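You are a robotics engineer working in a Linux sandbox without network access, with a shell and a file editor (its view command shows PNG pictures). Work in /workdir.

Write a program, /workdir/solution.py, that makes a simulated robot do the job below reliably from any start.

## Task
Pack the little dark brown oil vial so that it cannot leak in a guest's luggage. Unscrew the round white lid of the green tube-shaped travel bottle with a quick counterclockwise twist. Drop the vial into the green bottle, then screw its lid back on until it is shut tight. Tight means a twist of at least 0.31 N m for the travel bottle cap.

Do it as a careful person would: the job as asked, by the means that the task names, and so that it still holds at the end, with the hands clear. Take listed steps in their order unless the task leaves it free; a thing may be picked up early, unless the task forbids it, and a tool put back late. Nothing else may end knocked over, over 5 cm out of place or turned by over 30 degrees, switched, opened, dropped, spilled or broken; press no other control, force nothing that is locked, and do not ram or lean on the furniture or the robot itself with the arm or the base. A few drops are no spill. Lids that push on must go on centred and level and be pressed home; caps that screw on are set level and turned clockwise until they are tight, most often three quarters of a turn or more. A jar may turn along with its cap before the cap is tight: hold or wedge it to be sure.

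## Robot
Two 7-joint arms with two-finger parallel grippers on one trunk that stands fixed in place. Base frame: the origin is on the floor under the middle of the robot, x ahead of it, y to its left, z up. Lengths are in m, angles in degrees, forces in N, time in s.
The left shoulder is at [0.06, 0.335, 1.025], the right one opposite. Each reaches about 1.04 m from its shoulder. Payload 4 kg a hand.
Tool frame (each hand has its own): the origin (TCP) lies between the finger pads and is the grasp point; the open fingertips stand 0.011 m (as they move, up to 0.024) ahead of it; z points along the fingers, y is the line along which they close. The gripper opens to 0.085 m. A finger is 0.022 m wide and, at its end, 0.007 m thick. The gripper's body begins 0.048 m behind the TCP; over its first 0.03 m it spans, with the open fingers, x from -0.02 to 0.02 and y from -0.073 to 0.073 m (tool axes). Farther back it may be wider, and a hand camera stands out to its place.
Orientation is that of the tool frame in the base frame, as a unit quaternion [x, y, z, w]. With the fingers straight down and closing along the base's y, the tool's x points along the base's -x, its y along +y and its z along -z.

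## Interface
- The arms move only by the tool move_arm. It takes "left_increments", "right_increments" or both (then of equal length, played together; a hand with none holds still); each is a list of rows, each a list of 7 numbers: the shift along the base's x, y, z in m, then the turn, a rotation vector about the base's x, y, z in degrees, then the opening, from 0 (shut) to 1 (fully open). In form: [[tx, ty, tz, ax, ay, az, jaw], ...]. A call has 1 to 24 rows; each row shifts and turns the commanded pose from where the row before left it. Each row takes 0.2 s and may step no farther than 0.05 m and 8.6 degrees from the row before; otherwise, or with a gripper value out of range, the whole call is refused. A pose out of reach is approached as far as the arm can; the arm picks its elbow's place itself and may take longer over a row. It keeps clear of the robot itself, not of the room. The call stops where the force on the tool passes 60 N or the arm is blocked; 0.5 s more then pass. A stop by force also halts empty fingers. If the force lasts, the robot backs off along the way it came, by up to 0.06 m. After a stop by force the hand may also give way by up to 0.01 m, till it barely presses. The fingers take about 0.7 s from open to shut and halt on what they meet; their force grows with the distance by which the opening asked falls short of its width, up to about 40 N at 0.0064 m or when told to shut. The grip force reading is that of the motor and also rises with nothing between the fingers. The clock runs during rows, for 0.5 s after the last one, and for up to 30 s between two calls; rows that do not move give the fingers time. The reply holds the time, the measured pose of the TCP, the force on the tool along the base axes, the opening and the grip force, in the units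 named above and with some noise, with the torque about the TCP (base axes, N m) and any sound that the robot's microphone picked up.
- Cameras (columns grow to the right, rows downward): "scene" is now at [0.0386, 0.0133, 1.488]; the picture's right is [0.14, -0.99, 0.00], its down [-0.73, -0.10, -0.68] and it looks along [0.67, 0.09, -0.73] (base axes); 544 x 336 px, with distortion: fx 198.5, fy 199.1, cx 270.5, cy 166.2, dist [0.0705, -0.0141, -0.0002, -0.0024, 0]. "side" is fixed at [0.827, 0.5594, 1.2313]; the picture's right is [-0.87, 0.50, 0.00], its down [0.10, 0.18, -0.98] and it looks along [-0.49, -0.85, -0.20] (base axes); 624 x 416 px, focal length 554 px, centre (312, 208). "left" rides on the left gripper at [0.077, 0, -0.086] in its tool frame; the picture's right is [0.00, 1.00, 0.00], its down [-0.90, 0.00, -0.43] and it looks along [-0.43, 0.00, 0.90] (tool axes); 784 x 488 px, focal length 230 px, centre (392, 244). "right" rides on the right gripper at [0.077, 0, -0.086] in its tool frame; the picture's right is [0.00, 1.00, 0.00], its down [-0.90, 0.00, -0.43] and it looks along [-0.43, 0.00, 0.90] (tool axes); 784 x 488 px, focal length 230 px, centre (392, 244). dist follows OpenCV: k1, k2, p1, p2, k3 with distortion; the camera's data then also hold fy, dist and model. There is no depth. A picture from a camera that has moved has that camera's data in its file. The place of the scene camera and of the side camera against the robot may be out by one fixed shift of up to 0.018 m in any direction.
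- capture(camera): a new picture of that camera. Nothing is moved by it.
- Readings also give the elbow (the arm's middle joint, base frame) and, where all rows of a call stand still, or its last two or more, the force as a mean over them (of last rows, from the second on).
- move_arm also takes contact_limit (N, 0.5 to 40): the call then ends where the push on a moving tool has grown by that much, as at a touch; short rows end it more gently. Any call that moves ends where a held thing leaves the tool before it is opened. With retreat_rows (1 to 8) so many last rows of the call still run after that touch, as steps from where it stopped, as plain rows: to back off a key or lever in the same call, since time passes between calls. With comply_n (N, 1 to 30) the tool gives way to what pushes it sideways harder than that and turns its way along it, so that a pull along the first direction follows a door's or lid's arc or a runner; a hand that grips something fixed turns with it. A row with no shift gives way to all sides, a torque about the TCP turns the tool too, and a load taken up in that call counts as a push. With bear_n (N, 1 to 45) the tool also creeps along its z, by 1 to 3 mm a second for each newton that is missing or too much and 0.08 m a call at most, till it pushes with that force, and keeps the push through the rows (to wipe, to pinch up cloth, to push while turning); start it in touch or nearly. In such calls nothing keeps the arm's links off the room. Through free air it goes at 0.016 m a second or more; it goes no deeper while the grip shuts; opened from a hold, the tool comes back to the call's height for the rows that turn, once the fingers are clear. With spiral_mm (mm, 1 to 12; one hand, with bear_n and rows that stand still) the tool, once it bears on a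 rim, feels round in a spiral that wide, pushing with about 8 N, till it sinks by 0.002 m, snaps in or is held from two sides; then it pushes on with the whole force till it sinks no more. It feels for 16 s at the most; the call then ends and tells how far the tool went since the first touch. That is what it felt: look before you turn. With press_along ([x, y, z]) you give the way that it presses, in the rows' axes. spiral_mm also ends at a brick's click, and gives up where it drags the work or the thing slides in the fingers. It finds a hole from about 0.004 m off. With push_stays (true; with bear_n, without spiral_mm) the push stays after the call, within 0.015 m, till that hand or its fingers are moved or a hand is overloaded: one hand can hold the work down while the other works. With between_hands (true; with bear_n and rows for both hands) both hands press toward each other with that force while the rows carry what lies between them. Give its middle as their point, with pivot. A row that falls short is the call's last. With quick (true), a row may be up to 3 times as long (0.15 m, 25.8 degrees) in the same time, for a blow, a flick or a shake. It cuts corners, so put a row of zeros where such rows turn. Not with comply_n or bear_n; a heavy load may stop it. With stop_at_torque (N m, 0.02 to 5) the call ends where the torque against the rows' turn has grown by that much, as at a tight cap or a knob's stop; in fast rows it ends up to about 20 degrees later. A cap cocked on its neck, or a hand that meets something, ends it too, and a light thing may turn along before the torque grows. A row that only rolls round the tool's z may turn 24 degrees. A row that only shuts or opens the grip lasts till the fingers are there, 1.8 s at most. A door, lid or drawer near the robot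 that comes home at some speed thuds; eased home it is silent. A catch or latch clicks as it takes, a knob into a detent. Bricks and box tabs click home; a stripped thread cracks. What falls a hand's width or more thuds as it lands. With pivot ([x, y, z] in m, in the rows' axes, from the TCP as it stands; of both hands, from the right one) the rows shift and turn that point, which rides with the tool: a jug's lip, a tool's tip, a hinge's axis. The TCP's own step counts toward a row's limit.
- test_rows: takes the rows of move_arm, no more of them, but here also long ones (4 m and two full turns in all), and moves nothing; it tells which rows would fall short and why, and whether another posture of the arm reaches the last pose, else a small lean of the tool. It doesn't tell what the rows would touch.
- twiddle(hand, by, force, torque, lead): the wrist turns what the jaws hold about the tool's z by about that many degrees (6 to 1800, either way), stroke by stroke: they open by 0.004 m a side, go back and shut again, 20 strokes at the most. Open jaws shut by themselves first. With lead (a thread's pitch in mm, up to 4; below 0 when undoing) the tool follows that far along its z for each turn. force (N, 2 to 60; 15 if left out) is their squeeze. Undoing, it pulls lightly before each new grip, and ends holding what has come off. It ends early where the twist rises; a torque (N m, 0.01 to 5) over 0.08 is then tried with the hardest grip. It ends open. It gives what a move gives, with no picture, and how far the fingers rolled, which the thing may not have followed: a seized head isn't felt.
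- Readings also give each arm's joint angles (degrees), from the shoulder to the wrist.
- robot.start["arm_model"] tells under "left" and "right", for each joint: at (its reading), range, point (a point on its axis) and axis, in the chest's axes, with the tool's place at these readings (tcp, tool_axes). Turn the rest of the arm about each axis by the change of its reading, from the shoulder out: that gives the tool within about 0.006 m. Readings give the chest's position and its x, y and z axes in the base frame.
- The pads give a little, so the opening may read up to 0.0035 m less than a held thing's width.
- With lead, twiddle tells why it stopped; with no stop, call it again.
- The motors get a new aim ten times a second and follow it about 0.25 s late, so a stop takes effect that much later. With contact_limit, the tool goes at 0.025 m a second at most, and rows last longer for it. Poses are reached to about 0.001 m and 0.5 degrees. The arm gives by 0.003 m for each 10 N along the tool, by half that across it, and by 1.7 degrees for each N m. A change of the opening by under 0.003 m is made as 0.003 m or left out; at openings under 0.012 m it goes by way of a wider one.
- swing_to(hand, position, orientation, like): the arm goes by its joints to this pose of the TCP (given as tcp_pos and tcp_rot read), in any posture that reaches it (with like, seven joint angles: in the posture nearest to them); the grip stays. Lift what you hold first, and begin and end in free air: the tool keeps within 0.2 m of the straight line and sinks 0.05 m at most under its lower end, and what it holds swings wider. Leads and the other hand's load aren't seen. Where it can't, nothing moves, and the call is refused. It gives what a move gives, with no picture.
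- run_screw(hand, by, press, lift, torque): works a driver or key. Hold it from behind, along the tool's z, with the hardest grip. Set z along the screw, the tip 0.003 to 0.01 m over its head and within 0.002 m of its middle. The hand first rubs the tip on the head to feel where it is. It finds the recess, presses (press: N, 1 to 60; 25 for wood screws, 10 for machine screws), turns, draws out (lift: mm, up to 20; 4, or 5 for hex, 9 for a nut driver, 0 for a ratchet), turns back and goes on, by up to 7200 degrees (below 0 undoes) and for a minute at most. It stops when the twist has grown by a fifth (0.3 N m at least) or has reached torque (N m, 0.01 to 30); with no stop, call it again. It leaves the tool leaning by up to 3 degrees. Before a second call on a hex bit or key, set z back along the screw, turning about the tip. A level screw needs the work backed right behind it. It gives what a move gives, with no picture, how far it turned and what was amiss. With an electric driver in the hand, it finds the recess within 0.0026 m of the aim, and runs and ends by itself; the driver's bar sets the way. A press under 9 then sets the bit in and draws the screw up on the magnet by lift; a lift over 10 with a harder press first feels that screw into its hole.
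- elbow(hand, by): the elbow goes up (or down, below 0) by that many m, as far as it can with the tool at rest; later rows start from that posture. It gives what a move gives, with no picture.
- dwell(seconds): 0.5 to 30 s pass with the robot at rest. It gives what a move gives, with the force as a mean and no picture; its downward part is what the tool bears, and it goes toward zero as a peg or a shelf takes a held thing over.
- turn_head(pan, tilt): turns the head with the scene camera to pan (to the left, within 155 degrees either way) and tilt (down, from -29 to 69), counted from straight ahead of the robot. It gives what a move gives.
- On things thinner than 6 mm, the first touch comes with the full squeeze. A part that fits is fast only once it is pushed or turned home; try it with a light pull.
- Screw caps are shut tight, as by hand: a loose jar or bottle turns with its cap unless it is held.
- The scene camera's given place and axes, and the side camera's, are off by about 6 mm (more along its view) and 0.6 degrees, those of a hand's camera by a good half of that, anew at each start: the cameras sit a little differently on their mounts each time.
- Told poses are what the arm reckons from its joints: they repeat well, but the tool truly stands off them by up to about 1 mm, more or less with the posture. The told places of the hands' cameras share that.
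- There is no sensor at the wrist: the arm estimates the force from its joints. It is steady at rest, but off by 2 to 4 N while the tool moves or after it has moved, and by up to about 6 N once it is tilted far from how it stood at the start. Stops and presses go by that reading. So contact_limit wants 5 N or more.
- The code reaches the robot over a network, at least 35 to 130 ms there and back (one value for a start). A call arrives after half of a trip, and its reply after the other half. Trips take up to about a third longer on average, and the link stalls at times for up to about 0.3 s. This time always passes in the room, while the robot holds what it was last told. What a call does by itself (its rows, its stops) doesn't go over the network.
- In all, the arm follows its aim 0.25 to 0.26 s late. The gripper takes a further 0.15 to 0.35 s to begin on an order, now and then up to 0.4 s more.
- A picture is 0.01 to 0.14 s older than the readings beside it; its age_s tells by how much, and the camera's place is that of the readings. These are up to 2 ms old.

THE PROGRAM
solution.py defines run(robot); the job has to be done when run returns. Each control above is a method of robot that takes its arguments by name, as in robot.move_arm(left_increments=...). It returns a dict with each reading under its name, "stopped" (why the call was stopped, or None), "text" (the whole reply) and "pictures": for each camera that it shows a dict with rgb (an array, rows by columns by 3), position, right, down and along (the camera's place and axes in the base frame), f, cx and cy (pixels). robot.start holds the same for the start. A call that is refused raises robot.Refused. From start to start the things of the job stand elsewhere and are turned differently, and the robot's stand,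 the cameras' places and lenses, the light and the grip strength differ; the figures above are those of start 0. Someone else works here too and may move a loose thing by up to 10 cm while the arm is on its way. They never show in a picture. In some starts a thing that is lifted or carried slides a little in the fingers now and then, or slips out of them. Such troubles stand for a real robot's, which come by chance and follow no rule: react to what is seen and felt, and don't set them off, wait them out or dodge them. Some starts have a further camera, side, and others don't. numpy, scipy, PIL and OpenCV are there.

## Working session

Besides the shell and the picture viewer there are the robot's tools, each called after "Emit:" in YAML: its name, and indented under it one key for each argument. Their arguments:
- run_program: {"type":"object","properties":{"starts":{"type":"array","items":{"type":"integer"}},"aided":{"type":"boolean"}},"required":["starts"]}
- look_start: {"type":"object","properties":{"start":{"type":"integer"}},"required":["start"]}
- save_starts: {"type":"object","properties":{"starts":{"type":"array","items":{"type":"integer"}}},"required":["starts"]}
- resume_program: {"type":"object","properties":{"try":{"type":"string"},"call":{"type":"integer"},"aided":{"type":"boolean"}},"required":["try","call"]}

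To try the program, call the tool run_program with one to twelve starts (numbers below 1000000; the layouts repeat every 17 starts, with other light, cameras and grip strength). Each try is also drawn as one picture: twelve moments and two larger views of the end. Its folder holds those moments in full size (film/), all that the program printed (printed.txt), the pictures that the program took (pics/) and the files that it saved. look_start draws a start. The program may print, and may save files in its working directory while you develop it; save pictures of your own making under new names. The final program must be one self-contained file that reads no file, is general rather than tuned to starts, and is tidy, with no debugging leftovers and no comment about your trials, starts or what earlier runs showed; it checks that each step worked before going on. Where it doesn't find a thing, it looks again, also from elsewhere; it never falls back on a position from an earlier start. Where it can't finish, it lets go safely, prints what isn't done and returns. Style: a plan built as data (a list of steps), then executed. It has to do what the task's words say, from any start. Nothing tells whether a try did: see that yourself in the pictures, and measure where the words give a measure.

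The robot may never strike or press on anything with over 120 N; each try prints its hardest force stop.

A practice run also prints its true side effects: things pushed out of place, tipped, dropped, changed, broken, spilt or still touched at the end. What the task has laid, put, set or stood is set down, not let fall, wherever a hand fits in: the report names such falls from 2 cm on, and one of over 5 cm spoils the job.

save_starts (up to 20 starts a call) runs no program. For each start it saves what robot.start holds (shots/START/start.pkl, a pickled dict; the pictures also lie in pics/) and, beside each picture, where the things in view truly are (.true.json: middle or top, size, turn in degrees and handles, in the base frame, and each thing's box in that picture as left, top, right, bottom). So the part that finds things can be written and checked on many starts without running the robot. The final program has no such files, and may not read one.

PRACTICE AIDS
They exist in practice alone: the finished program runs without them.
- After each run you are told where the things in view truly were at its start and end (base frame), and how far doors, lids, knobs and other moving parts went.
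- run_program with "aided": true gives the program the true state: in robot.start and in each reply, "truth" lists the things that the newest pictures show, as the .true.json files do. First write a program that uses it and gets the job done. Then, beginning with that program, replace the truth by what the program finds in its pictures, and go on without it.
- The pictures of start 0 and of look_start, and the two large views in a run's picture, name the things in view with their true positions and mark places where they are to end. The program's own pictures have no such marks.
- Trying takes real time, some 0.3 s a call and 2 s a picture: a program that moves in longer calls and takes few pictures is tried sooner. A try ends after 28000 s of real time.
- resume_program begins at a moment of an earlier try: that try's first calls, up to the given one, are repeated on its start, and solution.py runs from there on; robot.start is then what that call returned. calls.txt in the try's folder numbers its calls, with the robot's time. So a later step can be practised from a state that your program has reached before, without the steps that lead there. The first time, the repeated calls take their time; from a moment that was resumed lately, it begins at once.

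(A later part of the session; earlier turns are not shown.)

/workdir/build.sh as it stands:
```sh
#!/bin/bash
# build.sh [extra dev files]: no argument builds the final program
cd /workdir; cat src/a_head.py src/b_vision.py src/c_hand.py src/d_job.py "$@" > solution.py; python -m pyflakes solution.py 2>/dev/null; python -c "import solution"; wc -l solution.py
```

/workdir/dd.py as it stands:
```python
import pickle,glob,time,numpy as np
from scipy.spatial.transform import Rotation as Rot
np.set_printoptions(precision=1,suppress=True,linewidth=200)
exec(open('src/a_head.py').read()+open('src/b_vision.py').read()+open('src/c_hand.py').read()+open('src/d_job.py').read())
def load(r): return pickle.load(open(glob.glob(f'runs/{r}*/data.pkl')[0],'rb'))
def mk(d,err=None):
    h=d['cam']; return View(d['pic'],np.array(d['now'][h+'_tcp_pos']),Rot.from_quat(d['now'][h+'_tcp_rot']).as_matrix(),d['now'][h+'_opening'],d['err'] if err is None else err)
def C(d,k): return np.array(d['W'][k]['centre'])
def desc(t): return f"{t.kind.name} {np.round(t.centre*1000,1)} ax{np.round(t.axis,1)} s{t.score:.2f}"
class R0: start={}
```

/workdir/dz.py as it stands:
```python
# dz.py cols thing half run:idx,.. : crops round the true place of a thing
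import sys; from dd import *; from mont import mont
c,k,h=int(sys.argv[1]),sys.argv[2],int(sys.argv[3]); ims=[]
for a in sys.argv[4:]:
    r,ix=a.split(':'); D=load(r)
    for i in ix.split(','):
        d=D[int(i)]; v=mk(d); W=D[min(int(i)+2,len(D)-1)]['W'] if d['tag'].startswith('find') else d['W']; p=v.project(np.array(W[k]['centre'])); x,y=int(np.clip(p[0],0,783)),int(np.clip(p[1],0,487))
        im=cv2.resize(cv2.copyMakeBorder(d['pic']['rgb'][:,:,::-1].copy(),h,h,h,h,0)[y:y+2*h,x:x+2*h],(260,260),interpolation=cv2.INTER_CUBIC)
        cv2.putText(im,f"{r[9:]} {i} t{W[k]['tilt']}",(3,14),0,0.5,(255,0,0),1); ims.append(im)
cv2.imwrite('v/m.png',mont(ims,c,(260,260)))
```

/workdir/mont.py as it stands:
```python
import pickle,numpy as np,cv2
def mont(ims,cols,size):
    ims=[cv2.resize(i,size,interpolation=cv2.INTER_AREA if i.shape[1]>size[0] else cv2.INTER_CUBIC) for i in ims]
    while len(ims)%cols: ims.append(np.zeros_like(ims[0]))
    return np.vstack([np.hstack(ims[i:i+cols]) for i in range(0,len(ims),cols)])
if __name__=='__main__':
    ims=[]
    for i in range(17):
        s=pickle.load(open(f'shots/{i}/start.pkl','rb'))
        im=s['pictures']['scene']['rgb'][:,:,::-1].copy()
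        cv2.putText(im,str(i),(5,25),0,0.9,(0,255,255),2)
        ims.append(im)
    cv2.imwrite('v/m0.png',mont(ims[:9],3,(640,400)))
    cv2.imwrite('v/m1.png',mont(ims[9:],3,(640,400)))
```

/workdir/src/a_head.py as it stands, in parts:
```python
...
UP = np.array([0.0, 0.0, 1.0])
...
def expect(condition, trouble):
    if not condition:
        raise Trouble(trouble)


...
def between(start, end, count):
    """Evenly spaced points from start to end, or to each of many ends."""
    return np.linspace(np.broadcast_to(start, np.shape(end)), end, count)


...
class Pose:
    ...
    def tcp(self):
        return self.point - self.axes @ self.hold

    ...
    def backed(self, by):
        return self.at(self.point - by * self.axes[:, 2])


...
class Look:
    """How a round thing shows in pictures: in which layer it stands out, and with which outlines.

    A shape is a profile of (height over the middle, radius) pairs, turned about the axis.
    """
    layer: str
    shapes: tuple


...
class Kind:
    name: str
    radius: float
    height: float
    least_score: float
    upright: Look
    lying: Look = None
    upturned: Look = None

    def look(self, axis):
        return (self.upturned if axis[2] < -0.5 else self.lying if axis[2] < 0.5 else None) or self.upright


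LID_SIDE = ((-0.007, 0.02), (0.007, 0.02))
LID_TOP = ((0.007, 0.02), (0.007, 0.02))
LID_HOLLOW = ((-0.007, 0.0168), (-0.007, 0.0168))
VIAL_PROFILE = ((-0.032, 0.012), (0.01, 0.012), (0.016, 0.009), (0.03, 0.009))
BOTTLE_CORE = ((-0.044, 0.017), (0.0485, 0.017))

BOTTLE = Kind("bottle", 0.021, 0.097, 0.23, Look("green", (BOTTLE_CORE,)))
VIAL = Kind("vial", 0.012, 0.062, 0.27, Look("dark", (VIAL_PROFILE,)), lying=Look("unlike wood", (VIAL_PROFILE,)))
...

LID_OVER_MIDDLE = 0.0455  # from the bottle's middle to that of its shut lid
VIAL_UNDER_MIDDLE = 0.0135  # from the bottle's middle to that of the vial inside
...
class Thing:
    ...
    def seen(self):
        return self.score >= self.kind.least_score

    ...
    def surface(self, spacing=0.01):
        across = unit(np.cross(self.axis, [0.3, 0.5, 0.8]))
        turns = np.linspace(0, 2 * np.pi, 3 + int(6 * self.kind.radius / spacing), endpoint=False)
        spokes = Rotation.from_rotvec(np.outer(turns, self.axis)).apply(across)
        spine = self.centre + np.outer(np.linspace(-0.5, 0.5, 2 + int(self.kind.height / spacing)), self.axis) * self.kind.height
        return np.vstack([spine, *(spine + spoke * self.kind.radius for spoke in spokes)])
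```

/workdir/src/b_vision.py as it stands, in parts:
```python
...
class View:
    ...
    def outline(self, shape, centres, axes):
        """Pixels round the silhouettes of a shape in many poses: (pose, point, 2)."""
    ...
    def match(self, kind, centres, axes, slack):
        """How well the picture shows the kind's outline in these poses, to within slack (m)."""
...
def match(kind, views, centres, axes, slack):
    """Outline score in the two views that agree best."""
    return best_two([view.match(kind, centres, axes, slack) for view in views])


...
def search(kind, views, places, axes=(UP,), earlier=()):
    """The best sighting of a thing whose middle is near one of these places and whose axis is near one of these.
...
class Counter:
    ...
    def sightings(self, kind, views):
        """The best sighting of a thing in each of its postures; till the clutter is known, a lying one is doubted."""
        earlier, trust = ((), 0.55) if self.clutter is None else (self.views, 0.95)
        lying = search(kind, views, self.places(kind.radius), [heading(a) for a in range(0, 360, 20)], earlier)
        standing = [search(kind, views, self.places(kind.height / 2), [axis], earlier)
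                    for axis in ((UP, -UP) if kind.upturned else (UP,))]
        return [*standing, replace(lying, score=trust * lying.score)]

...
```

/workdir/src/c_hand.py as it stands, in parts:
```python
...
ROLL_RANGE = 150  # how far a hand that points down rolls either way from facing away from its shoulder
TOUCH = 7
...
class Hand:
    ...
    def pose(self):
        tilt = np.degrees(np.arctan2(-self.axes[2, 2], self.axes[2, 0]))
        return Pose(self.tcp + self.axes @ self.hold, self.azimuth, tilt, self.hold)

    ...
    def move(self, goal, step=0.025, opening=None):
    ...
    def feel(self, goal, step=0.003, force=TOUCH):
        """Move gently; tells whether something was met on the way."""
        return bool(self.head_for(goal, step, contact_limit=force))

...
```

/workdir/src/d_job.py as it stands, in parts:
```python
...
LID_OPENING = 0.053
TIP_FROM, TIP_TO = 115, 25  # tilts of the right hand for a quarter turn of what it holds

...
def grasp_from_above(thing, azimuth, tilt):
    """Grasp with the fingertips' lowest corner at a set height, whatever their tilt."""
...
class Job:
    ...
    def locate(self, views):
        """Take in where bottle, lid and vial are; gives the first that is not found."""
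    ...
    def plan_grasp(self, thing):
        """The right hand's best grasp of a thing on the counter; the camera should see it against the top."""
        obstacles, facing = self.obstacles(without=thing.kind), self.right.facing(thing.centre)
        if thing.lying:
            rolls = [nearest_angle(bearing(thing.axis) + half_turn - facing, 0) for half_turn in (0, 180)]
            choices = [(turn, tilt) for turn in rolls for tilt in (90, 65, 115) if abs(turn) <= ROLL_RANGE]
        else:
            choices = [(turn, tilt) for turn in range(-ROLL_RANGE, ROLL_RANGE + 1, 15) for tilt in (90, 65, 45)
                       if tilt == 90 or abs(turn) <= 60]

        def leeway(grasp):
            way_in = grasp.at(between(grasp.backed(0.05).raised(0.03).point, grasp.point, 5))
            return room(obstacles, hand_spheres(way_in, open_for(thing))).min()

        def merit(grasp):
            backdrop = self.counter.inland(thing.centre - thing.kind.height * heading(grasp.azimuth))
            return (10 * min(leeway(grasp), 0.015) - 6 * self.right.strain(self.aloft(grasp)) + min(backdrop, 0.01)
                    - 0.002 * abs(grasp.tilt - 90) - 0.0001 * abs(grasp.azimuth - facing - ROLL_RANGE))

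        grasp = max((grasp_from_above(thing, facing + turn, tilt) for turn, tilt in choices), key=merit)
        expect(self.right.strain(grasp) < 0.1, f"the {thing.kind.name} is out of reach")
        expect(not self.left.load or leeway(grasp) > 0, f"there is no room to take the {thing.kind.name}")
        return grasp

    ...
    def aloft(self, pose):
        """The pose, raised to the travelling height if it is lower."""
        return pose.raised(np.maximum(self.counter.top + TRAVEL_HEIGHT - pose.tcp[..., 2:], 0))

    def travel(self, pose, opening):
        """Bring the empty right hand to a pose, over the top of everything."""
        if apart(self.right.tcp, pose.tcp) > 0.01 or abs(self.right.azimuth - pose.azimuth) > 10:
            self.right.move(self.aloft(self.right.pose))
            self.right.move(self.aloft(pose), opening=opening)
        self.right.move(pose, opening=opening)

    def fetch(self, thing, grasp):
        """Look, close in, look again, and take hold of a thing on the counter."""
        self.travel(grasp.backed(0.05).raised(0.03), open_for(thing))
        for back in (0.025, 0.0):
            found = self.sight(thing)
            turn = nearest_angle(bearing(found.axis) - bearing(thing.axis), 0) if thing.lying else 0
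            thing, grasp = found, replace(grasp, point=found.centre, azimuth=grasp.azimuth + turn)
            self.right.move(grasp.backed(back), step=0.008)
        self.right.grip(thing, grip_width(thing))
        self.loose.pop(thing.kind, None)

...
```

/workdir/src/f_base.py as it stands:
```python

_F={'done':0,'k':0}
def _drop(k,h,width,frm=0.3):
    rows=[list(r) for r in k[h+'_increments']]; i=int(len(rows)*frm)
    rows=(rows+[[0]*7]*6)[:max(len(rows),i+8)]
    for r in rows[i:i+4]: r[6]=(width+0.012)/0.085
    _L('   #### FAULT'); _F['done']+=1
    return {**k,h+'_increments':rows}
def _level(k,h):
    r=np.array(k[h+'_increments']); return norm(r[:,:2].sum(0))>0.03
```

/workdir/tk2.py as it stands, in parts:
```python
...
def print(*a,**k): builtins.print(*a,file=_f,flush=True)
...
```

```bash
cd /workdir && grep -n -B12 -A14 "joint 6" runs/018_start54/log.txt | cut -c1-300 | head -70; cat kin.py | head -40
```

```text
116- * sight [pic 23] vial [593.9, -133.3, 871.8] ax[0.6, -0.8, 0.0] s0.51 err[-1.1, 3.7, -0.2] tilt90
117-  102 t200 r n7 j0.49  [593.9, -133.5, 911.1] F [-0.5, 0.1, 1.8] Tz 0.06 w 42.9 j7 87.9 
118- * sight [pic 24] vial [592.2, -135.3, 871.8] ax[0.7, -0.7, 0.0] s0.47 err[-2.8, 1.7, -0.2] tilt90
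119-  104 t201 r n4 j0.49  [592.9, -135.6, 886.3] F [-1.0, 0.2, 2.2] Tz 0.03 w 42.4 j7 90.4 
120-  105 t203 r n1 j0.00  [592.8, -135.6, 886.5] F [-1.1, 0.2, 2.4] Tz 0.02 w 23.7 j7 90.4 
121-  106 t204 r n2 j0.00  [592.7, -134.7, 906.1] F [-1.2, 0.3, -0.3] Tz 0.24 w 23.7 j7 91.1 
122-  107 t209 r n24 j0.00  [637.9, -339.1, 905.9] F [-0.8, 0.5, 0.8] Tz 0.07 w 23.7 j7 -51.9 
123-  108 t211 r n6 j0.00  [649.4, -390.6, 906.2] F [-1.3, 1.8, 0.8] Tz 0.1 w 23.7 j7 -88.0 
124-  109 t214 r n9 j0.00 {'contact_limit': 7} [649.7, -389.7, 886.1] F [0.0, 0.6, 2.3] Tz 0.2 w 23.7 j7 -89.0 stopped in row 9 (right hand): the force on the tool changed by as much as was asked; the comma
125-  110 t215 r n1 j0.49  [649.7, -389.7, 886.1] F [0.1, 0.7, 2.1] Tz 0.2 w 41.9 j7 -89.0 
126-  111 t216 r n5 j0.49  [650.2, -389.6, 928.2] F [-1.2, 1.1, -1.1] Tz 0.05 w 41.9 j7 -89.3 
127-  112 t218 r n4 j0.49  [650.4, -389.7, 1009.0] F [-1.1, 1.2, -0.2] Tz 0.17 w 41.9 j7 -89.8 
128:  113 t221 r n23 j0.49  [655.4, -377.0, 1009.0] F [0.4, -1.7, 2.2] Tz 0.12 w 41.9 j7 6.0  right hand out of reach, approached as far as the arm can: row 14 (row 14: joint 6 at its end (1 is at the sho
129:  114 t222 r n10 j0.49  [653.4, -375.9, 1007.3] F [-0.5, -1.7, -0.2] Tz 0.0 w 41.9 j7 13.4  right hand out of reach, approached as far as the arm can: row 2 (row 2: joint 6 at its end (1 is at the shoul
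130- !! TROUBLE the right hand did not get through
131-== find bottle, lid and vial
132-  115 t223 r n1 j0.65  [653.6, -375.6, 1008.4] F [-0.5, 0.9, -0.8] Tz 0.14 w 54.7 j7 13.4 
133:  116 t224 r n3 j0.65  [651.7, -376.1, 1016.3] F [-0.6, 0.4, 0.1] Tz 0.06 w 54.7 j7 13.4  right hand out of reach, approached as far as the arm can: row 2 (row 2: joint 6 at its end (1 is at the shoul
134-  117 t227 r n9 j0.65  [498.6, -329.4, 1150.1] F [0.5, -0.1, -0.1] Tz 0.19 w 54.7 j7 9.6 
135-  118 t231 r n20 j1.00  [501.5, -329.6, 1151.0] F [0.7, -0.6, 2.8] Tz 0.1 w 84.8 j7 152.0 
136-  119 t232 l n1 j1.00  [420.2, 360.1, 1059.6] F [0.9, -1.5, 0.5] Tz 0.11 w 85.1 j7 -38.8 
137-  121 t233 r n1 j1.00  [499.6, -330.5, 1149.9] F [1.4, 0.6, 1.1] Tz 0.11 w 84.8 j7 152.0 
138-  123 t236 r n11 j1.00  [500.2, -79.2, 1129.9] F [0.8, 0.4, 0.8] Tz 0.23 w 84.8 j7 134.4 
139- * locate [pic 27] missing=None lid_on=False vial_in=False bottle [598.6, -50.3, 908.3] ax s0.57 err[-2.4, -1.3, 0.3] tilt0 | lid [598.7, -309.9, 866.8] ax s0.62 err[-1.3, 0.1, -0.2] tilt0 | vial [647.3, -381.5, 871.8] ax[0.1, 1.0, 0.0] s0.55 err[-5.7, 5.5, -0.2] tilt90
140-== stand up what has fallen
141- * plan_place [pic 27] [650.0, -390.0, 871.8]
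142-  125 t245 r n14 j0.49  [650.1, -352.9, 1009.7] F [-1.4, 0.6, 1.2] Tz 0.1 w 42.4 j7 72.2 
143-  126 t246 r n2 j0.49  [650.8, -352.0, 964.5] F [-1.4, 0.1, 2.7] Tz 0.03 w 42.4 j7 68.6 
144- * sight [pic 28] vial [653.5, -380.4, 871.8] ax[0.2, 1.0, 0.0] s0.55 err[0.5, 6.6, -0.2] tilt90
145-  128 t248 r n7 j0.49  [656.6, -361.6, 911.5] F [-1.9, 0.5, 2.9] Tz 0.27 w 42.4 j7 64.5 
146- * sight [pic 29] vial [653.3, -378.5, 871.8] ax[0.2, 1.0, 0.0] s0.50 err[0.3, 8.5, -0.2] tilt90
147-  130 t250 r n4 j0.49  [654.8, -371.2, 887.7] F [-1.2, 1.0, 2.6] Tz -0.11 w 42.4 j7 63.7 
import pickle,numpy as np
from scipy.spatial.transform import Rotation as Rot
from scipy.optimize import least_squares
S=pickle.load(open('shots/0/start.pkl','rb'))
CH=np.array(S['chest position'])
def fk(h,q,pts=False):
    m=S['arm_model'][h]; R=np.eye(3); t=np.zeros(3); P=[]
    for a,p,q0,qi in zip(m['axis'],m['point'],m['at'],q):
        a=np.array(a);p=np.array(p)
        P.append(R@p+t+CH)
        r=Rot.from_rotvec(a/np.linalg.norm(a)*np.radians(qi-q0)).as_matrix()
        t=t+R@(p-r@p); R=R@r
    out=R@np.array(m['tcp'])+t+CH, R@np.array(m['tool_axes']).T
    return (*out,np.array(P)) if pts else out
def ik(h,p,R,q0):
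    rg=np.array(S['arm_model'][h]['range'])
    def f(q):
        a,b=fk(h,q)
        return np.r_[(a-p)*100,Rot.from_matrix(b@R.T).as_rotvec()*30,(q-q0)*1e-4]
    r=least_squares(f,np.clip(q0,rg[:,0]+3,rg[:,1]-3),bounds=(rg[:,0]+2,rg[:,1]-2))
    return r.x,np.linalg.norm(r.fun[:6])
def side(az,tilt):
    a,t=np.radians(az),np.radians(tilt)
    z=np.array([np.cos(a)*np.cos(t),np.sin(a)*np.cos(t),-np.sin(t)])
    x=np.array([np.cos(a)*np.sin(t),np.sin(a)*np.sin(t),np.cos(t)])
    return np.c_[x,np.cross(z,x),z]
if __name__=='__main__':
    np.set_printoptions(precision=2,suppress=True,linewidth=200)
    print(fk('left',[0]*7,True)); print(fk('right',[0]*7,True))
    for b in [(0.52,0.0),(0.53,0.13),(0.586,0.228),(0.667,0),(0.78,0.06),(0.677,-0.063)]:
        for az in (-15,-30,-45,-60,-75):
            R=side(az,10)
            o=[]
            for back in (0,0.09):
                p=np.array([*b,0.91])-R[:,2]*back
                q,e=ik('left',p,R,np.array([0,50,0,120,0,-60,90.]))
                o+=[q.round(0),round(e,2)]
            print(b,az,*o)
```

```bash
cd /workdir && python - <<'E'
p='src/a_head.py'; s=open(p).read()
s=s.replace('''    """How a round thing shows in pictures: in which layer it stands out, and with which outlines.

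    A shape is a profile of (height over the middle, radius) pairs, turned about the axis.
    """
    layer: str
    shapes: tuple
''','''    """How a round thing shows in pictures: in which layer, with which outlines, and how clearly at least.

    A shape is a profile of (height over the middle, radius) pairs, turned about the axis.
    """
    layer: str
    shapes: tuple
    least_score: float
''')
s=s.replace('''    height: float
    least_score: float
    upright''','''    height: float
    upright''')
old=s[s.index('BOTTLE = Kind('):s.index('LID_OVER_MIDDLE =')]
s=s.replace(old,'''BOTTLE = Kind("bottle", 0.021, 0.097, Look("green", (BOTTLE_CORE,), 0.23))
VIAL = Kind("vial", 0.012, 0.062, Look("dark", (VIAL_PROFILE,), 0.27),
            lying=Look("unlike wood", (VIAL_PROFILE,), 0.3))
LID = Kind("lid", 0.0203, 0.014, Look("white", (LID_SIDE, LID_TOP), 0.4),
           lying=Look("unlike wood", (LID_SIDE,), 0.36), upturned=Look("dark", (LID_HOLLOW,), 0.42))

''')
s=s.replace("return self.score >= self.kind.least_score","return self.score >= self.kind.look(self.axis).least_score")
s=s.replace('''        spine = self.centre + np.outer(np.linspace(-0.5, 0.5, 2 + int(self.kind.height / spacing)), self.axis) * self.kind.height
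''','''        half = self.axis * self.kind.height / 2
        spine = between(self.centre - half, self.centre + half, 2 + int(self.kind.height / spacing))
''')
open(p,'w').write(s)
p='src/d_job.py'; s=open(p).read()
s=s.replace('''            self.right.move(self.aloft(pose), opening=opening)
''','''            self.right.move(self.aloft(replace(pose, tilt=min(pose.tilt, 90))), opening=opening)
''')
s=s.replace('''            self.right.move(grasp.backed(back), step=0.008)
''','''            touched = self.right.feel(grasp.backed(back), step=0.005, force=2 * TOUCH)
            expect(not touched, f"the fingers met something on the way to the {thing.kind.name}")
''')
s=s.replace('''            choices = [(turn, tilt) for turn in rolls for tilt in (90, 65, 115) if abs(turn) <= ROLL_RANGE]
        else:
            choices = [(turn, tilt) for turn in range(-ROLL_RANGE, ROLL_RANGE + 1, 15) for tilt in (90, 65, 45)
                       if tilt == 90 or abs(turn) <= 60]
''','''        else:
            rolls = range(-ROLL_RANGE, ROLL_RANGE + 1, 15)
        choices = [(roll, tilt) for roll in rolls for tilt in ((90, 65, 115) if thing.lying else (90, 65, 45))
                   if ROLLS_AT_TILT[tilt][0] <= abs(roll) <= ROLLS_AT_TILT[tilt][1]]
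''')
s=s.replace("grasp = max((grasp_from_above(thing, facing + turn, tilt) for turn, tilt in choices), key=merit)","grasp = max((grasp_from_above(thing, facing + roll, tilt) for roll, tilt in choices), key=merit)")
s=s.replace('''TIP_FROM, TIP_TO = 115, 25''','''ROLLS_AT_TILT = {90: (0, ROLL_RANGE), 65: (0, 100), 45: (0, 60), 115: (70, ROLL_RANGE)}  # within the wrist's limits
TIP_FROM, TIP_TO = 115, 25''')
open(p,'w').write(s)
E
cat > src/f2.py <<'E'
def _hook(r,h,k):
    j=_S.get('job'); st=_S['step']
    if '_v' not in _F: _F['_v']=int(abs(r.start['right_tcp_pos'][0])*1e4)%2
    if h=='right' and j.right.load and _level(k,h):
        if st.startswith('set the') and not _F.get('a') and j.right.tcp[2]>0.96: _F['a']=1; return _drop(k,h,j.right.width,0.2 if _F['_v'] else 0.55)
        if st.startswith('drop the') and not _F.get('b') and j.right.tcp[2]>1.0: _F['b']=1; return _drop(k,h,j.right.width,0.55 if _F['_v'] else 0.75)
    return k
E
./build.sh src/z_dev.py src/f_base.py src/f2.py
```

```text
1252 solution.py
```

Emit:
run_program:
  starts: [61,62,63,64]
  aided: true

```text
start 61: the program ran to its end; ended at 503 s after 256 calls; force stops 0; side effects: none; picture: runs/020_start61/film.png
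truly, at the start (base frame, m): travel bottle middle [0.538, 0.119, 0.908], turned 35.0 degrees; lavender oil vial middle [0.538, -0.086, 0.891], turned 167.0 degrees; travel bottle cap middle [0.538, 0.119, 0.953], turned 35.0 degrees
truly, at the end (base frame, m): travel bottle middle [0.536, 0.126, 0.908], turned 36.0 degrees; lavender oil vial middle [0.538, 0.124, 0.895], turned -22.0 degrees; travel bottle cap middle [0.536, 0.126, 0.953], turned 19.0 degrees; alarm test key middle [0.645, 0.387, 0.896], slid to -0.0 (shut 0.0, open 0.003); smoke alarm middle [0.66, 0.4, 0.877], turned -100.0 degrees; travel bottle cap middle [0.76, -0.04, 0.953], turned 90.0 degrees; travel bottle cap middle [0.76, 0.03, 0.953], turned 90.0 degrees; travel bottle middle [0.76, -0.04, 0.908], turned 90.0 degrees; travel bottle middle [0.76, 0.03, 0.908], turned 90.0 degrees; plain soap round middle [0.83, -0.15, 0.869], turned 90.0 degrees
truly, parts that move: alarm test key slides from 0 (shut) to 3 (open) mm: -0 at the start, -0 to -0 on the way, -0 at the end; spare cells drawer slides from 0 (shut) to 304 (open) mm: 0 at the start, 0 to 0 on the way, 0 at the end; tap parts drawer slides from 0 (shut) to 304 (open) mm: 0 at the start, 0 to 0 on the way, 0 at the end; spare soaps drawer slides from 0 (shut) to 304 (open) mm: 0 at the start, 0 to 0 on the way, 0 at the end; door keys drawer slides from 0 (shut) to 304 (open) mm: 0 at the start, 0 to 0 on the way, 0 at the end; cell test key slides from 0 (shut) to 3 (open) mm: -0 at the start, -0 to -0 on the way, -0 at the end
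Could not drop the vial in: the vial slipped out of the right hand.
Could not set the lid on: the lid slipped out of the right hand.
Done: the vial is in the bottle and the lid is tight.

start 62: the program ran to its end; ended at 693 s after 357 calls; force stops 0; side effects: none; picture: runs/020_start62/film.png
truly, at the start (base frame, m): travel bottle middle [0.56, 0.052, 0.908], turned -157.0 degrees; lavender oil vial middle [0.585, -0.065, 0.891], turned -124.0 degrees; travel bottle cap middle [0.56, 0.052, 0.953], turned -157.0 degrees; travel bottle cap middle [0.752, 0.08, 0.953], turned 90.0 degrees; alarm test key middle [0.645, 0.437, 0.896], slid to -0.0 (shut 0.0, open 0.003); travel bottle cap middle [0.752, 0.01, 0.953], turned 90.0 degrees; travel bottle middle [0.752, 0.08, 0.908], turned 90.0 degrees; smoke alarm middle [0.66, 0.45, 0.877], turned -100.0 degrees
truly, at the end (base frame, m): travel bottle middle [0.559, 0.052, 0.908], turned -159.0 degrees; lavender oil vial middle [0.559, 0.052, 0.895], turned -137.0 degrees; travel bottle cap middle [0.559, 0.052, 0.953], turned -170.0 degrees; alarm test key middle [0.645, 0.437, 0.896], slid to -0.0 (shut 0.0, open 0.003); smoke alarm middle [0.66, 0.45, 0.877], turned -100.0 degrees; travel bottle cap middle [0.752, 0.01, 0.953], turned 90.0 degrees; travel bottle cap middle [0.752, 0.08, 0.953], turned 90.0 degrees; travel bottle middle [0.752, 0.01, 0.908], turned 90.0 degrees; travel bottle middle [0.752, 0.08, 0.908], turned 90.0 degrees; plain soap round middle [0.83, -0.1, 0.869], turned 90.0 degrees; plain soap round middle [0.845, -0.16, 0.869], turned 90.0 degrees; plain soap round middle [0.83, -0.22, 0.869], turned 90.0 degrees
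truly, parts that move: alarm test key slides from 0 (shut) to 3 (open) mm: -0 at the start, -0 to -0 on the way, -0 at the end; spare cells drawer slides from 0 (shut) to 304 (open) mm: 0 at the start, 0 to 0 on the way, 0 at the end; spare soaps drawer slides from 0 (shut) to 304 (open) mm: 0 at the start, 0 to 0 on the way, 0 at the end; door keys drawer slides from 0 (shut) to 304 (open) mm: 0 at the start, 0 to 0 on the way, 0 at the end; cell test key slides from 0 (shut) to 3 (open) mm: -0 at the start, -0 to -0 on the way, -0 at the end; shampoo refill pump slides from 0 (shut) to 16 (open) mm: -0 at the start, -0 to -0 on the way, -0 at the end
Could not drop the vial in: the vial slipped out of the right hand.
Could not stand up what has fallen: the vial slipped out of the right hand.
Could not set the lid on: the lid slipped out of the right hand.
Could not set the lid on: the lid is not on the bottle.
Done: the vial is in the bottle and the lid is tight.

start 63: the program ran to its end; ended at 381 s after 198 calls; force stops 0; side effects: none; picture: runs/020_start63/film.png
truly, at the start (base frame, m): travel bottle middle [0.674, -0.008, 0.908], turned 134.0 degrees; lavender oil vial middle [0.535, -0.282, 0.891], turned -44.0 degrees; travel bottle cap middle [0.674, -0.008, 0.953], turned 134.0 degrees; alarm test key middle [0.645, 0.337, 0.896], slid to -0.0 (shut 0.0, open 0.003)
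truly, at the end (base frame, m): travel bottle middle [0.672, -0.006, 0.908], turned 128.0 degrees; lavender oil vial middle [0.673, -0.007, 0.895], turned 36.0 degrees; travel bottle cap middle [0.672, -0.006, 0.953], turned 163.0 degrees; alarm test key middle [0.645, 0.337, 0.896], slid to -0.0 (shut 0.0, open 0.003); smoke alarm middle [0.66, 0.35, 0.877], turned -100.0 degrees; travel bottle cap middle [0.801, -0.09, 0.953], turned 90.0 degrees; travel bottle cap middle [0.801, -0.02, 0.953], turned 90.0 degrees; travel bottle middle [0.801, -0.09, 0.908], turned 90.0 degrees; travel bottle middle [0.801, -0.02, 0.908], turned 90.0 degrees; plain soap round middle [0.83, -0.2, 0.869], turned 90.0 degrees
truly, parts that move: alarm test key slides from 0 (shut) to 3 (open) mm: -0 at the start, -0 to -0 on the way, -0 at the end; spare cells drawer slides from 0 (shut) to 304 (open) mm: 0 at the start, 0 to 0 on the way, 0 at the end; tap parts drawer slides from 0 (shut) to 304 (open) mm: 0 at the start, 0 to 0 on the way, 0 at the end; spare soaps drawer slides from 0 (shut) to 304 (open) mm: 0 at the start, 0 to 0 on the way, 0 at the end; door keys drawer slides from 0 (shut) to 304 (open) mm: 0 at the start, 0 to 0 on the way, 0 at the end; cell test key slides from 0 (shut) to 3 (open) mm: -0 at the start, -0 to -0 on the way, -0 at the end
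Could not drop the vial in: the vial slipped out of the right hand.
Could not set the lid on: the lid slipped out of the right hand.
Done: the vial is in the bottle and the lid is tight.

start 64: the program ran to its end; ended at 428 s after 227 calls; force stops 0; side effects: none; picture: runs/020_start64/film.png
truly, at the start (base frame, m): travel bottle middle [0.519, 0.002, 0.908], turned -25.0 degrees; lavender oil vial middle [0.508, -0.117, 0.891], turned -162.0 degrees; travel bottle cap middle [0.519, 0.002, 0.953], turned -25.0 degrees; travel bottle cap middle [0.703, 0.03, 0.953], turned 90.0 degrees; alarm test key middle [0.595, 0.387, 0.896], slid to -0.0 (shut 0.0, open 0.003); travel bottle cap middle [0.703, -0.04, 0.953], turned 90.0 degrees
truly, at the end (base frame, m): travel bottle middle [0.519, 0.004, 0.908], turned -26.0 degrees; lavender oil vial middle [0.52, 0.003, 0.895], turned 25.0 degrees; travel bottle cap middle [0.519, 0.004, 0.953], turned -7.0 degrees; alarm test key middle [0.595, 0.387, 0.896], slid to -0.0 (shut 0.0, open 0.003); smoke alarm middle [0.61, 0.4, 0.877], turned -100.0 degrees; travel bottle cap middle [0.703, -0.04, 0.953], turned 90.0 degrees; travel bottle cap middle [0.703, 0.03, 0.953], turned 90.0 degrees; travel bottle middle [0.703, -0.04, 0.908], turned 90.0 degrees; travel bottle middle [0.703, 0.03, 0.908], turned 90.0 degrees; plain soap round middle [0.78, -0.15, 0.869], turned 90.0 degrees; plain soap round middle [0.795, -0.21, 0.869], turned 90.0 degrees; plain soap round middle [0.78, -0.27, 0.869], turned 90.0 degrees; light bulb middle [0.84, 0.33, 0.907], turned 90.0 degrees
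truly, parts that move: alarm test key slides from 0 (shut) to 3 (open) mm: -0 at the start, -0 to -0 on the way, -0 at the end; spare cells drawer slides from 0 (shut) to 304 (open) mm: 0 at the start, 0 to 0 on the way, 0 at the end; spare soaps drawer slides from 0 (shut) to 304 (open) mm: 0 at the start, 0 to 0 on the way, 0 at the end; shampoo refill pump slides from 0 (shut) to 16 (open) mm: -0 at the start, -0 to -0 on the way, -0 at the end; door keys drawer slides from 0 (shut) to 304 (open) mm: 0 at the start, 0 to 0 on the way, 0 at the end; cell test key slides from 0 (shut) to 3 (open) mm: -0 at the start, -0 to -0 on the way, -0 at the end
Could not drop the vial in: the vial slipped out of the right hand.
Could not set the lid on: the lid slipped out of the right hand.
Could not stand up what has fallen: the bottle is no longer where it was.
Could not stand up what has fallen: the bottle is no longer where it was.
Done: the vial is in the bottle and the lid is tight.
```

```bash
cd /workdir && cat > sl.py <<'E'
import sys,re
for r in sys.argv[1:]:
    print('#####',r)
    for l in open(f'runs/{r}/log.txt'):
        l=l.rstrip()
        if l.startswith('== '): print('\n'+l[:14],end=' ')
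        elif 'TROUBLE' in l or 'FAULT' in l: print('\n  ',l.strip(),end=' ')
        elif re.match(r' \* (locate|sight )',l):
            pic=re.search(r'pic (\d+)',l).group(1)
            if 'locate' in l and 'missing=None' not in l: print(f'[{pic}]',re.search(r'missing=\w+',l).group(0),end=' '); continue
            T=re.findall(r'(\w+) \[([^\]]*)\] ax(\[[^\]]*\])? s(\S+) err\[([^\]]*)\] tilt(\d+)',l)
            o=[]
            for k,c,ax,s,e,t in T:
                c=[round(float(x)) for x in c.split(',')[:2]]; e=[round(float(x)) for x in e.split(',')]
                o.append(f"{k[0]}{c if 'locate' in l else ''}{ax}{s[1:]}e{e[0]},{e[1]},{e[2]}t{t}".replace(' ','').replace('.0,',',').replace('.0]',']'))
            print(f'[{pic}]',*o,end=' ')
        elif 'reach' in l: print('REACH'+l.split()[0],end=' ')
        elif 'plan_grasp' in l: print(l.split('] ')[-1],end=' ')
        elif 'lid_rise' in l: print('rise',l.split()[-1],end=' ')
        elif 'tighten' in l: print(l.split('] ')[1][:11],end=' ')
    print()
E
python sl.py 020_start62 020_start64
```

```text
##### 020_start62

== calibrate t 
== find bottle [5] b[559,51].40e-1,-1,0t0 v[584,-64].61e-1,1,0t0 
== hold the bo 
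== unscrew the 
== lay the lid 
== drop the vi az177 t90 [11] v.58e0,1,0t0 [12] v.59e0,1,0t0 
   #### FAULT 
   !! TROUBLE the vial slipped out of the right hand 
== find bottle [15] b[560,31].53e-1,0,1t0 l[611,-150].57e1,0,0t0 v[524,-40][-0.8,-0.6,0].44e-2,0,0t90 
== stand up wh az39 t65 [16] v[-0.8,-0.7,0].50e-1,1,0t90 [17] v[-0.8,-0.7,0].45e-1,1,0t90 
   !! TROUBLE the vial slipped out of the right hand 
== find bottle [20] b[560,31].52e-1,0,1t0 l[611,-150].58e1,0,0t0 v[552,-109][-1,-0.2,0].48e-2,0,0t90 
== stand up wh az11 t90 [21] v[-1,-0.2,0].51e3,1,0t90 [22] v[-1,-0.2,0].51e1,2,0t90 [23] v[0.2,1,0].57e1,2,0t90 [24] v[0.2,1,0].63e0,1,0t90 [27] b[560,31].52e-1,0,1t0 v[600,-307].62e-1,0,0t0 l[611,-150].58e1,0,0t0 
== hold the bo 
== drop the vi az153 t90 [31] v.58e0,0,0t0 [32] v.62e0,0,0t0 
== set the lid az169 t90 [34] l.76e0,0,0t0 [35] l.73e1,0,0t0 
   #### FAULT 
   !! TROUBLE the lid slipped out of the right hand 
== find bottle [38] b[600,-51].52e0,-1,1t0 l[556,-210][0,0,-1].71e0,0,0t180 
== stand up wh az164 t90 [39] l[0,0,-1].74e0,0,0t180 [40] l[0,0,-1].76e0,0,0t180 [41] l[0,0,-1].65e1,2,0t180 [42] l[0,0,-1].64e0,1,0t180 [43] l[0.2,1,0].71e1,2,0t90 [44] l[0.2,1,0].71e1,2,0t90 [47] b[600,-50].52e0,0,1t0 l[602,-306].59e1,-1,0t0 
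== hold the bo 
== set the lid az153 t90 [51] l.75e0,0,0t0 [52] l.72e0,0,0t0 rise bottle 
   !! TROUBLE the lid is not on the bottle 
== find bottle [57] b[599,-52].51e-1,0,1t0 l[714,-246][0,0,-1].69e0,0,0t180 
== stand up wh az68 t65 [58] l[0,0,-1].77e0,0,0t180 [59] l[0,0,-1].78e0,0,0t180 [60] l[0,0,-1].65e0,2,0t180 [61] l[0,0,-1].62e0,2,0t180 [62] l[0.2,1,0].71e0,1,0t90 [63] l[0.2,1,0].68e0,1,0t90 [66] b[600,-52].51e0,0,1t0 l[598,-312].59e1,0,0t0 
== hold the bo 
== set the lid az152 t90 [70] l.76e1,-1,0t0 [71] l.72e0,0,0t0 rise 3.4 
== screw the l 
== put the bot 
== check the r [78] b[558,51].39e-1,-1,1t0 
##### 020_start64

== calibrate t 
== find bottle [5] b[518,2].37e0,0,0t0 v[506,-117].52e-2,0,0t0 
== hold the bo 
== unscrew the 
== lay the lid 
== drop the vi az176 t90 [11] v.54e-1,0,0t0 [12] v.57e-1,0,0t0 
   #### FAULT 
   !! TROUBLE the vial slipped out of the right hand 
== find bottle [15] b[550,13].48e0,5,0t0 l[590,-90].58e-2,0,0t0 v[541,-69][-0.2,-1,0].35e-3,-1,0t90 
== stand up wh az76 t90 [16] v[-0.2,-1,0].39e-1,2,0t90 [17] v[-0.3,-1,0].35e0,0,0t90 [18] v[0.2,1,0].59e0,2,0t90 [19] v[0.2,1,0].64e0,1,0t90 [22] b[549,15].47e-1,7,0t0 l[583,-93].60e-2,0,0t0 v[601,-311].59e-2,0,0t0 
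== hold the bo 
== drop the vi az153 t90 [25] v.58e-1,0,0t0 [26] v.62e-1,0,0t0 
== set the lid az175 t90 [28] l.75e-1,0,0t0 [29] l.72e-1,0,0t0 
   #### FAULT 
   !! TROUBLE the lid slipped out of the right hand 
== find bottle [32] b[566,-20][0.4,-0.9,-0].33e16,-28,-27t0 
== stand up wh az112 t90 
   !! TROUBLE the bottle is no longer where it was 
== find bottle [36] b[565,-16][0.4,-0.9,0].32e15,-24,-27t0 
== stand up wh az112 t90 
   !! TROUBLE the bottle is no longer where it was 
== find bottle [40] b[551,14].43e1,6,0t0 l[575,-60].61e-2,1,0t0 
== hold the bo 
== set the lid az163 t90 [45] l.77e-1,0,0t0 [46] l.72e-1,1,0t0 rise 3.1 
== screw the l 
== put the bot 
== check the r [53] b[519,4].31e0,0,0t0 
```

```bash
cd /workdir && awk '/pic 52\]/{f=1} f{print} /pic 57\]/{exit}' runs/020_start62/log.txt | cut -c1-260 | head -16; python dz.py 6 bottle 70 020_start64:30,31,32,37,38,39 020_start62:53,54,48,49,50,72; cat > t25.py <<'E'
from dd import *
D=load('020_start64'); j=Job(R0); j.locate([mk(D[i]) for i in (3,4,5)]); c=j.counter
for s in ((13,14,15),(20,21,22),(30,31,32),(30,31,32,33),(34,35,36),(38,39,40),(37,38,39,40),(51,52,53)):
    V=[mk(D[i]) for i in s]; print(s,[D[i]['cam'][0] for i in s],[desc(t) for t in c.sightings(BOTTLE,V)], [round(float(v.match(BOTTLE,C(D[s[2]],'bottle')[None],UP[None],0.002)[0]),2) for v in V])
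E
python t25.py
```

```text
 * sight [pic 52] lid [601.0, -305.3, 867.2] ax s0.72 err[0.0, -0.3, 0.2] tilt0
  225 t441 r n5 j0.69 {'contact_limit': 14} [601.0, -305.1, 885.2] F [1.8, -2.1, 0.9] Tz 0.06 w 58.3 j7 120.6 
  226 t443 r n1 j0.00  [601.1, -305.1, 885.2] F [1.6, -2.1, 1.1] Tz 0.06 w 40.9 j7 120.6 
  227 t444 r n2 j0.00  [601.0, -305.2, 904.5] F [2.7, 0.9, 0.9] Tz 0.06 w 40.9 j7 121.6 
  228 t447 r n11 j0.00  [604.9, -149.9, 905.8] F [2.5, -1.1, 0.7] Tz 0.06 w 40.9 j7 108.8 
  229 t449 r n7 j0.00  [604.6, -149.9, 996.7] F [1.7, 1.8, 0.6] Tz -0.14 w 40.9 j7 113.1 
  230 t451 r n7 j0.00  [605.7, -59.8, 996.4] F [1.4, -0.4, 2.7] Tz 0.09 w 40.9 j7 130.0 
  231 t454 r n9 j0.00 {'contact_limit': 7} [605.6, -59.8, 982.1] F [1.3, 0.4, 2.6] Tz 0.13 w 40.9 j7 129.1 stopped in row 9 (right hand): the force on the tool changed by as much as was asked; the comma
  232 t471 r n3 j0.00 {'bear_n': 8, 'spiral_mm': 4, 'press_along': [0, 0, -1]} [606.1, -60.3, 982.1] F [0.7, -2.0, 9.6] Tz -0.16 w 40.9 j7 129.6 
  233 t472 r n1 j0.62  [606.0, -60.1, 982.1] F [1.1, -0.8, 1.5] Tz -0.13 w 53.6 j7 129.6 
  234 t474 r n4 j0.62  [604.8, -59.7, 1004.1] F [2.0, -0.7, -0.2] Tz -0.23 w 53.6 j7 131.5 
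  235 t474 r n1 j0.62  [606.5, -59.5, 1010.3] F [1.1, 0.2, 2.3] Tz -0.18 w 53.6 j7 131.3 
 ! sight_lid: the lid is not on the bottle
 ! lid_rise: the lid is not on the bottle
 !! TROUBLE the lid is not on the bottle
== find bottle, lid and vial
(13, 14, 15) ['l', 'r', 'r'] ['bottle [549.9  14.3 908.5] ax[0. 0. 1.] s0.48', 'bottle [565.5 -20.3 881. ] ax[-0.4  0.9  0. ] s0.40'] [0.54, 0.22, 0.24]
(20, 21, 22) ['l', 'r', 'r'] ['bottle [549.1  15.  908.5] ax[0. 0. 1.] s0.48', 'bottle [563.9 -18.  881. ] ax[ 0.4 -0.9  0. ] s0.40'] [0.57, 0.2, 0.26]
(30, 31, 32) ['l', 'r', 'r'] ['bottle [551.2  15.3 908.5] ax[0. 0. 1.] s0.44', 'bottle [566.1 -19.8 881. ] ax[-0.4  0.9  0. ] s0.33'] [0.39, 0.29, 0.19]
(30, 31, 32, 33) ['l', 'r', 'r', 'r'] ['bottle [551.2  15.3 908.5] ax[0. 0. 1.] s0.44', 'bottle [566.1 -19.8 881. ] ax[-0.4  0.9  0. ] s0.33'] [0.39, 0.29, 0.19, 0.26]
(34, 35, 36) ['l', 'r', 'r'] ['bottle [550.8  14.9 908.5] ax[0. 0. 1.] s0.43', 'bottle [564.5 -15.8 881. ] ax[ 0.4 -0.9  0. ] s0.32'] [0.4, 0.27, 0.19]
(38, 39, 40) ['l', 'r', 'r'] ['bottle [550.7  15.5 908.5] ax[0. 0. 1.] s0.43', 'bottle [566.2 -19.1 881. ] ax[-0.4  0.9  0. ] s0.31'] [0.39, 0.26, 0.18]
(37, 38, 39, 40) ['r', 'l', 'r', 'r'] ['bottle [550.7  15.5 908.5] ax[0. 0. 1.] s0.43', 'bottle [564.4 -15.  881. ] ax[ 0.4 -0.9  0. ] s0.31'] [0.29, 0.39, 0.26, 0.18]
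(51, 52, 53) ['l', 'r', 'r'] ['bottle [518.6  12.1 908.5] ax[0. 0. 1.] s0.32', 'bottle [531.9 -24.5 881. ] ax[-0.3  0.9  0. ] s0.31'] [0.32, 0.14, 0.09]
```

View /workdir/v/m.png

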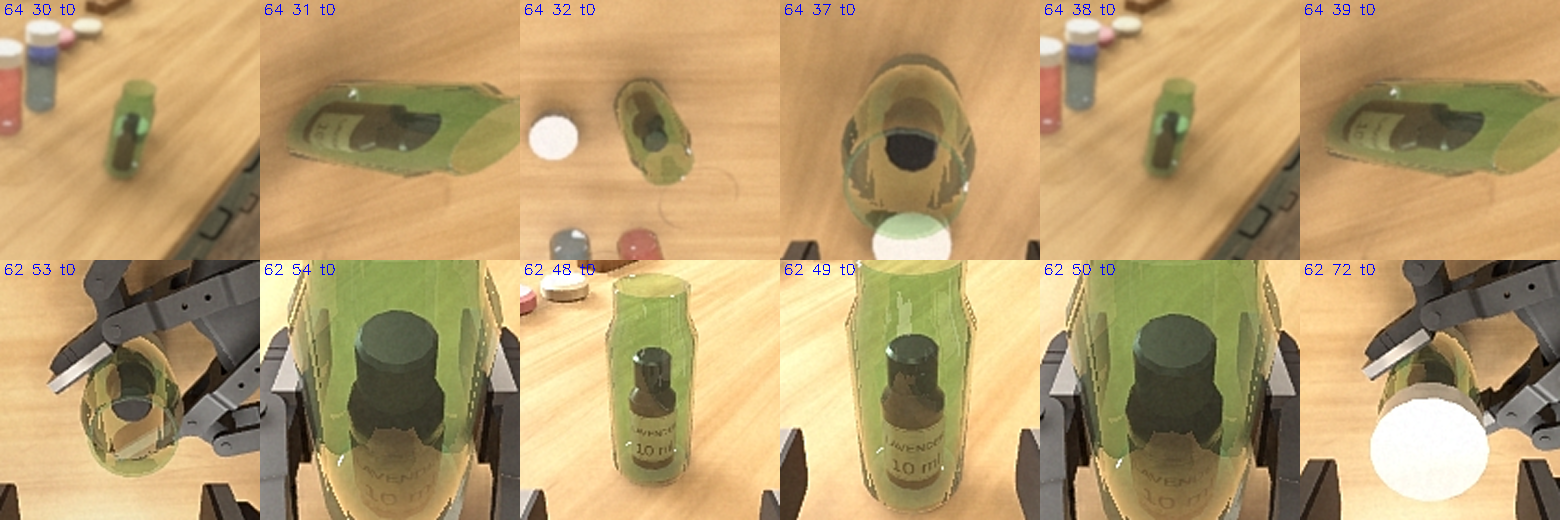

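```bash
cd /workdir && for r in runs/018* runs/020*; do echo $r; grep -E "sight_bottle|locate.*missing=None" $r/log.txt | sed -E 's/ \* sight_bottle \[pic ([0-9]+)\].*err(\[[^]]*\]).*/\1\2/; s/ \* locate \[pic ([0-9]+)\] missing=None lid_on=(.)[a-z]* vial_in=(.)[a-z]* bottle [^e]*err(\[[^]]*\]).*/| L\2 V\3 S\4/' | tr -d ' ' | tr '\n' ' ' | sed -E 's/,[-0-9.]+\]/]/g'; echo; done; python - <<'E'
from dd import *
from mont import mont
D=load('020_start62'); ims=[]
for i in (48,49,28,29):
    d=D[i]; v=mk(d); im=d['pic']['rgb'][:,:,::-1].copy()
    p=v.outline(BOTTLE_CORE,C(d,'bottle')[None],UP[None])[0]
    g=np.clip(v.layers['green']*40,0,255).astype(np.uint8); g=cv2.cvtColor(g,cv2.COLOR_GRAY2BGR)
    for a in (im,g):
        for q in p: cv2.circle(a,tuple(q.round().astype(int)),1,(0,0,255),-1)
        ims.append(cv2.resize(a[0:330,282:502],(330,495)))
cv2.imwrite('v/m.png',np.hstack(ims[:4]))
E
```

```text
runs/018_start51
|LTVFS[-1.2,-1.7] 6[-0.6,1.7] 7[0.5,-0.2] 8[0.3,0.3] |LFVFS[-4.4,-3.2] |LFVFS[-3.8,-3.6] 23[1.7,0.4] 24[1.4,0.3] |LFVFS[-3.5,-4.3] |LFVFS[-4.0,-3.6] |LFVFS[-4.2,-3.9] 42[1.5,-0.0] 43[1.3,-0.1] |LTVTS[-1.8,-1.8] 
runs/018_start53
|LTVFS[0.1,-2.3] 6[-1.1,1.9] 7[-1.3,2.2] 8[-0.8,1.6] |LFVFS[0.5,-1.5] |LFVFS[0.5,-1.8] |LFVFS[0.1,-0.9] |LFVFS[0.4,-1.3] |LFVFS[0.2,-1.3] |LFVFS[-0.9,1.7] |LFVFS[0.3,-1.2] 57[0.3,-1.3] 58[0.4,-0.8] |LFVFS[0.1,-0.9] |LFVFS[0.1,-0.5] 71[-0.1,0.1] 72[-0.3,0.1] |LTVTS[0.4,-2.2] 
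runs/018_start54
|LTVFS[-1.8,-0.6] 6[-1.9,1.7] 7[-0.4,-1.1] 8[-0.4,-0.7] |LFVFS[-3.2,0.1] 16[-1.1,-0.9] 17[0.7,-0.9] |LFVFS[-2.6,-0.3] |LFVFS[-2.4,-1.3] |LFVFS[-2.7,0.0] 33[-1.0,-0.6] 34[0.9,-0.6] |LFVFS[-3.3,-0.2] 40[-1.3,-0.5] 41[0.3,-0.5] |LTVTS[-1.7,-0.5] 
runs/020_start61
|LTVFS[-2.4,-1.9] 6[-0.4,2.6] 7[-0.2,2.7] 8[-0.2,2.5] |LFVFS[-2.6,-1.8] |LFVFS[-2.3,-1.7] 23[0.8,-4.0] 24[3.1,-5.4] 25[3.8,-5.7] |LFVTS[-2.3,-1.5] |LFVTS[-2.8,-1.9] 43[2.3,-3.6] 44[1.6,-5.3] |LTVTS[-2.1,-3.0] 
runs/020_start62
|LTVFS[-0.6,-0.7] 6[-0.2,0.2] 7[-0.0,-0.4] 8[1.2,-1.0] |LFVFS[-0.7,0.2] |LFVFS[-0.7,0.0] |LFVFS[-0.7,-0.2] 28[-0.9,-0.7] 29[-1.2,-1.3] 30[0.7,-0.6] |LFVTS[-0.1,-1.0] |LFVTS[0.3,-0.5] 48[0.8,-1.3] 49[6.1,-9.8] |LFVTS[-0.9,0.2] |LFVTS[-0.4,-0.2] 67[0.8,-0.6] 68[-0.5,-0.9] |LTVTS[-0.6,-0.8] 
runs/020_start63
|LTVFS[1.4,1.2] 6[-1.4,1.2] 7[-2.0,1.3] 8[-0.5,-0.5] |LFVFS[1.3,1.1] |LFVFS[1.6,0.9] 23[-0.0,0.3] 24[0.2,-0.4] |LFVTS[2.3,1.4] 33[0.8,0.3] 34[0.7,-0.1] |LTVTS[1.5,0.9] 
runs/020_start64
|LTVFS[-0.5,0.4] 6[0.4,2.2] 7[0.7,1.0] 8[-0.1,1.1] |LFVFS[0.2,5.4] |LFVFS[-0.9,6.9] 23[0.6,2.0] 24[0.8,1.2] |LTVTS[16.2,-27.9] |LTVTS[14.6,-24.0] |LFVTS[0.8,6.2] 41[1.6,2.1] 42[1.9,0.9] 43[1.4,0.0] |LTVTS[-0.4,-0.3] 
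```

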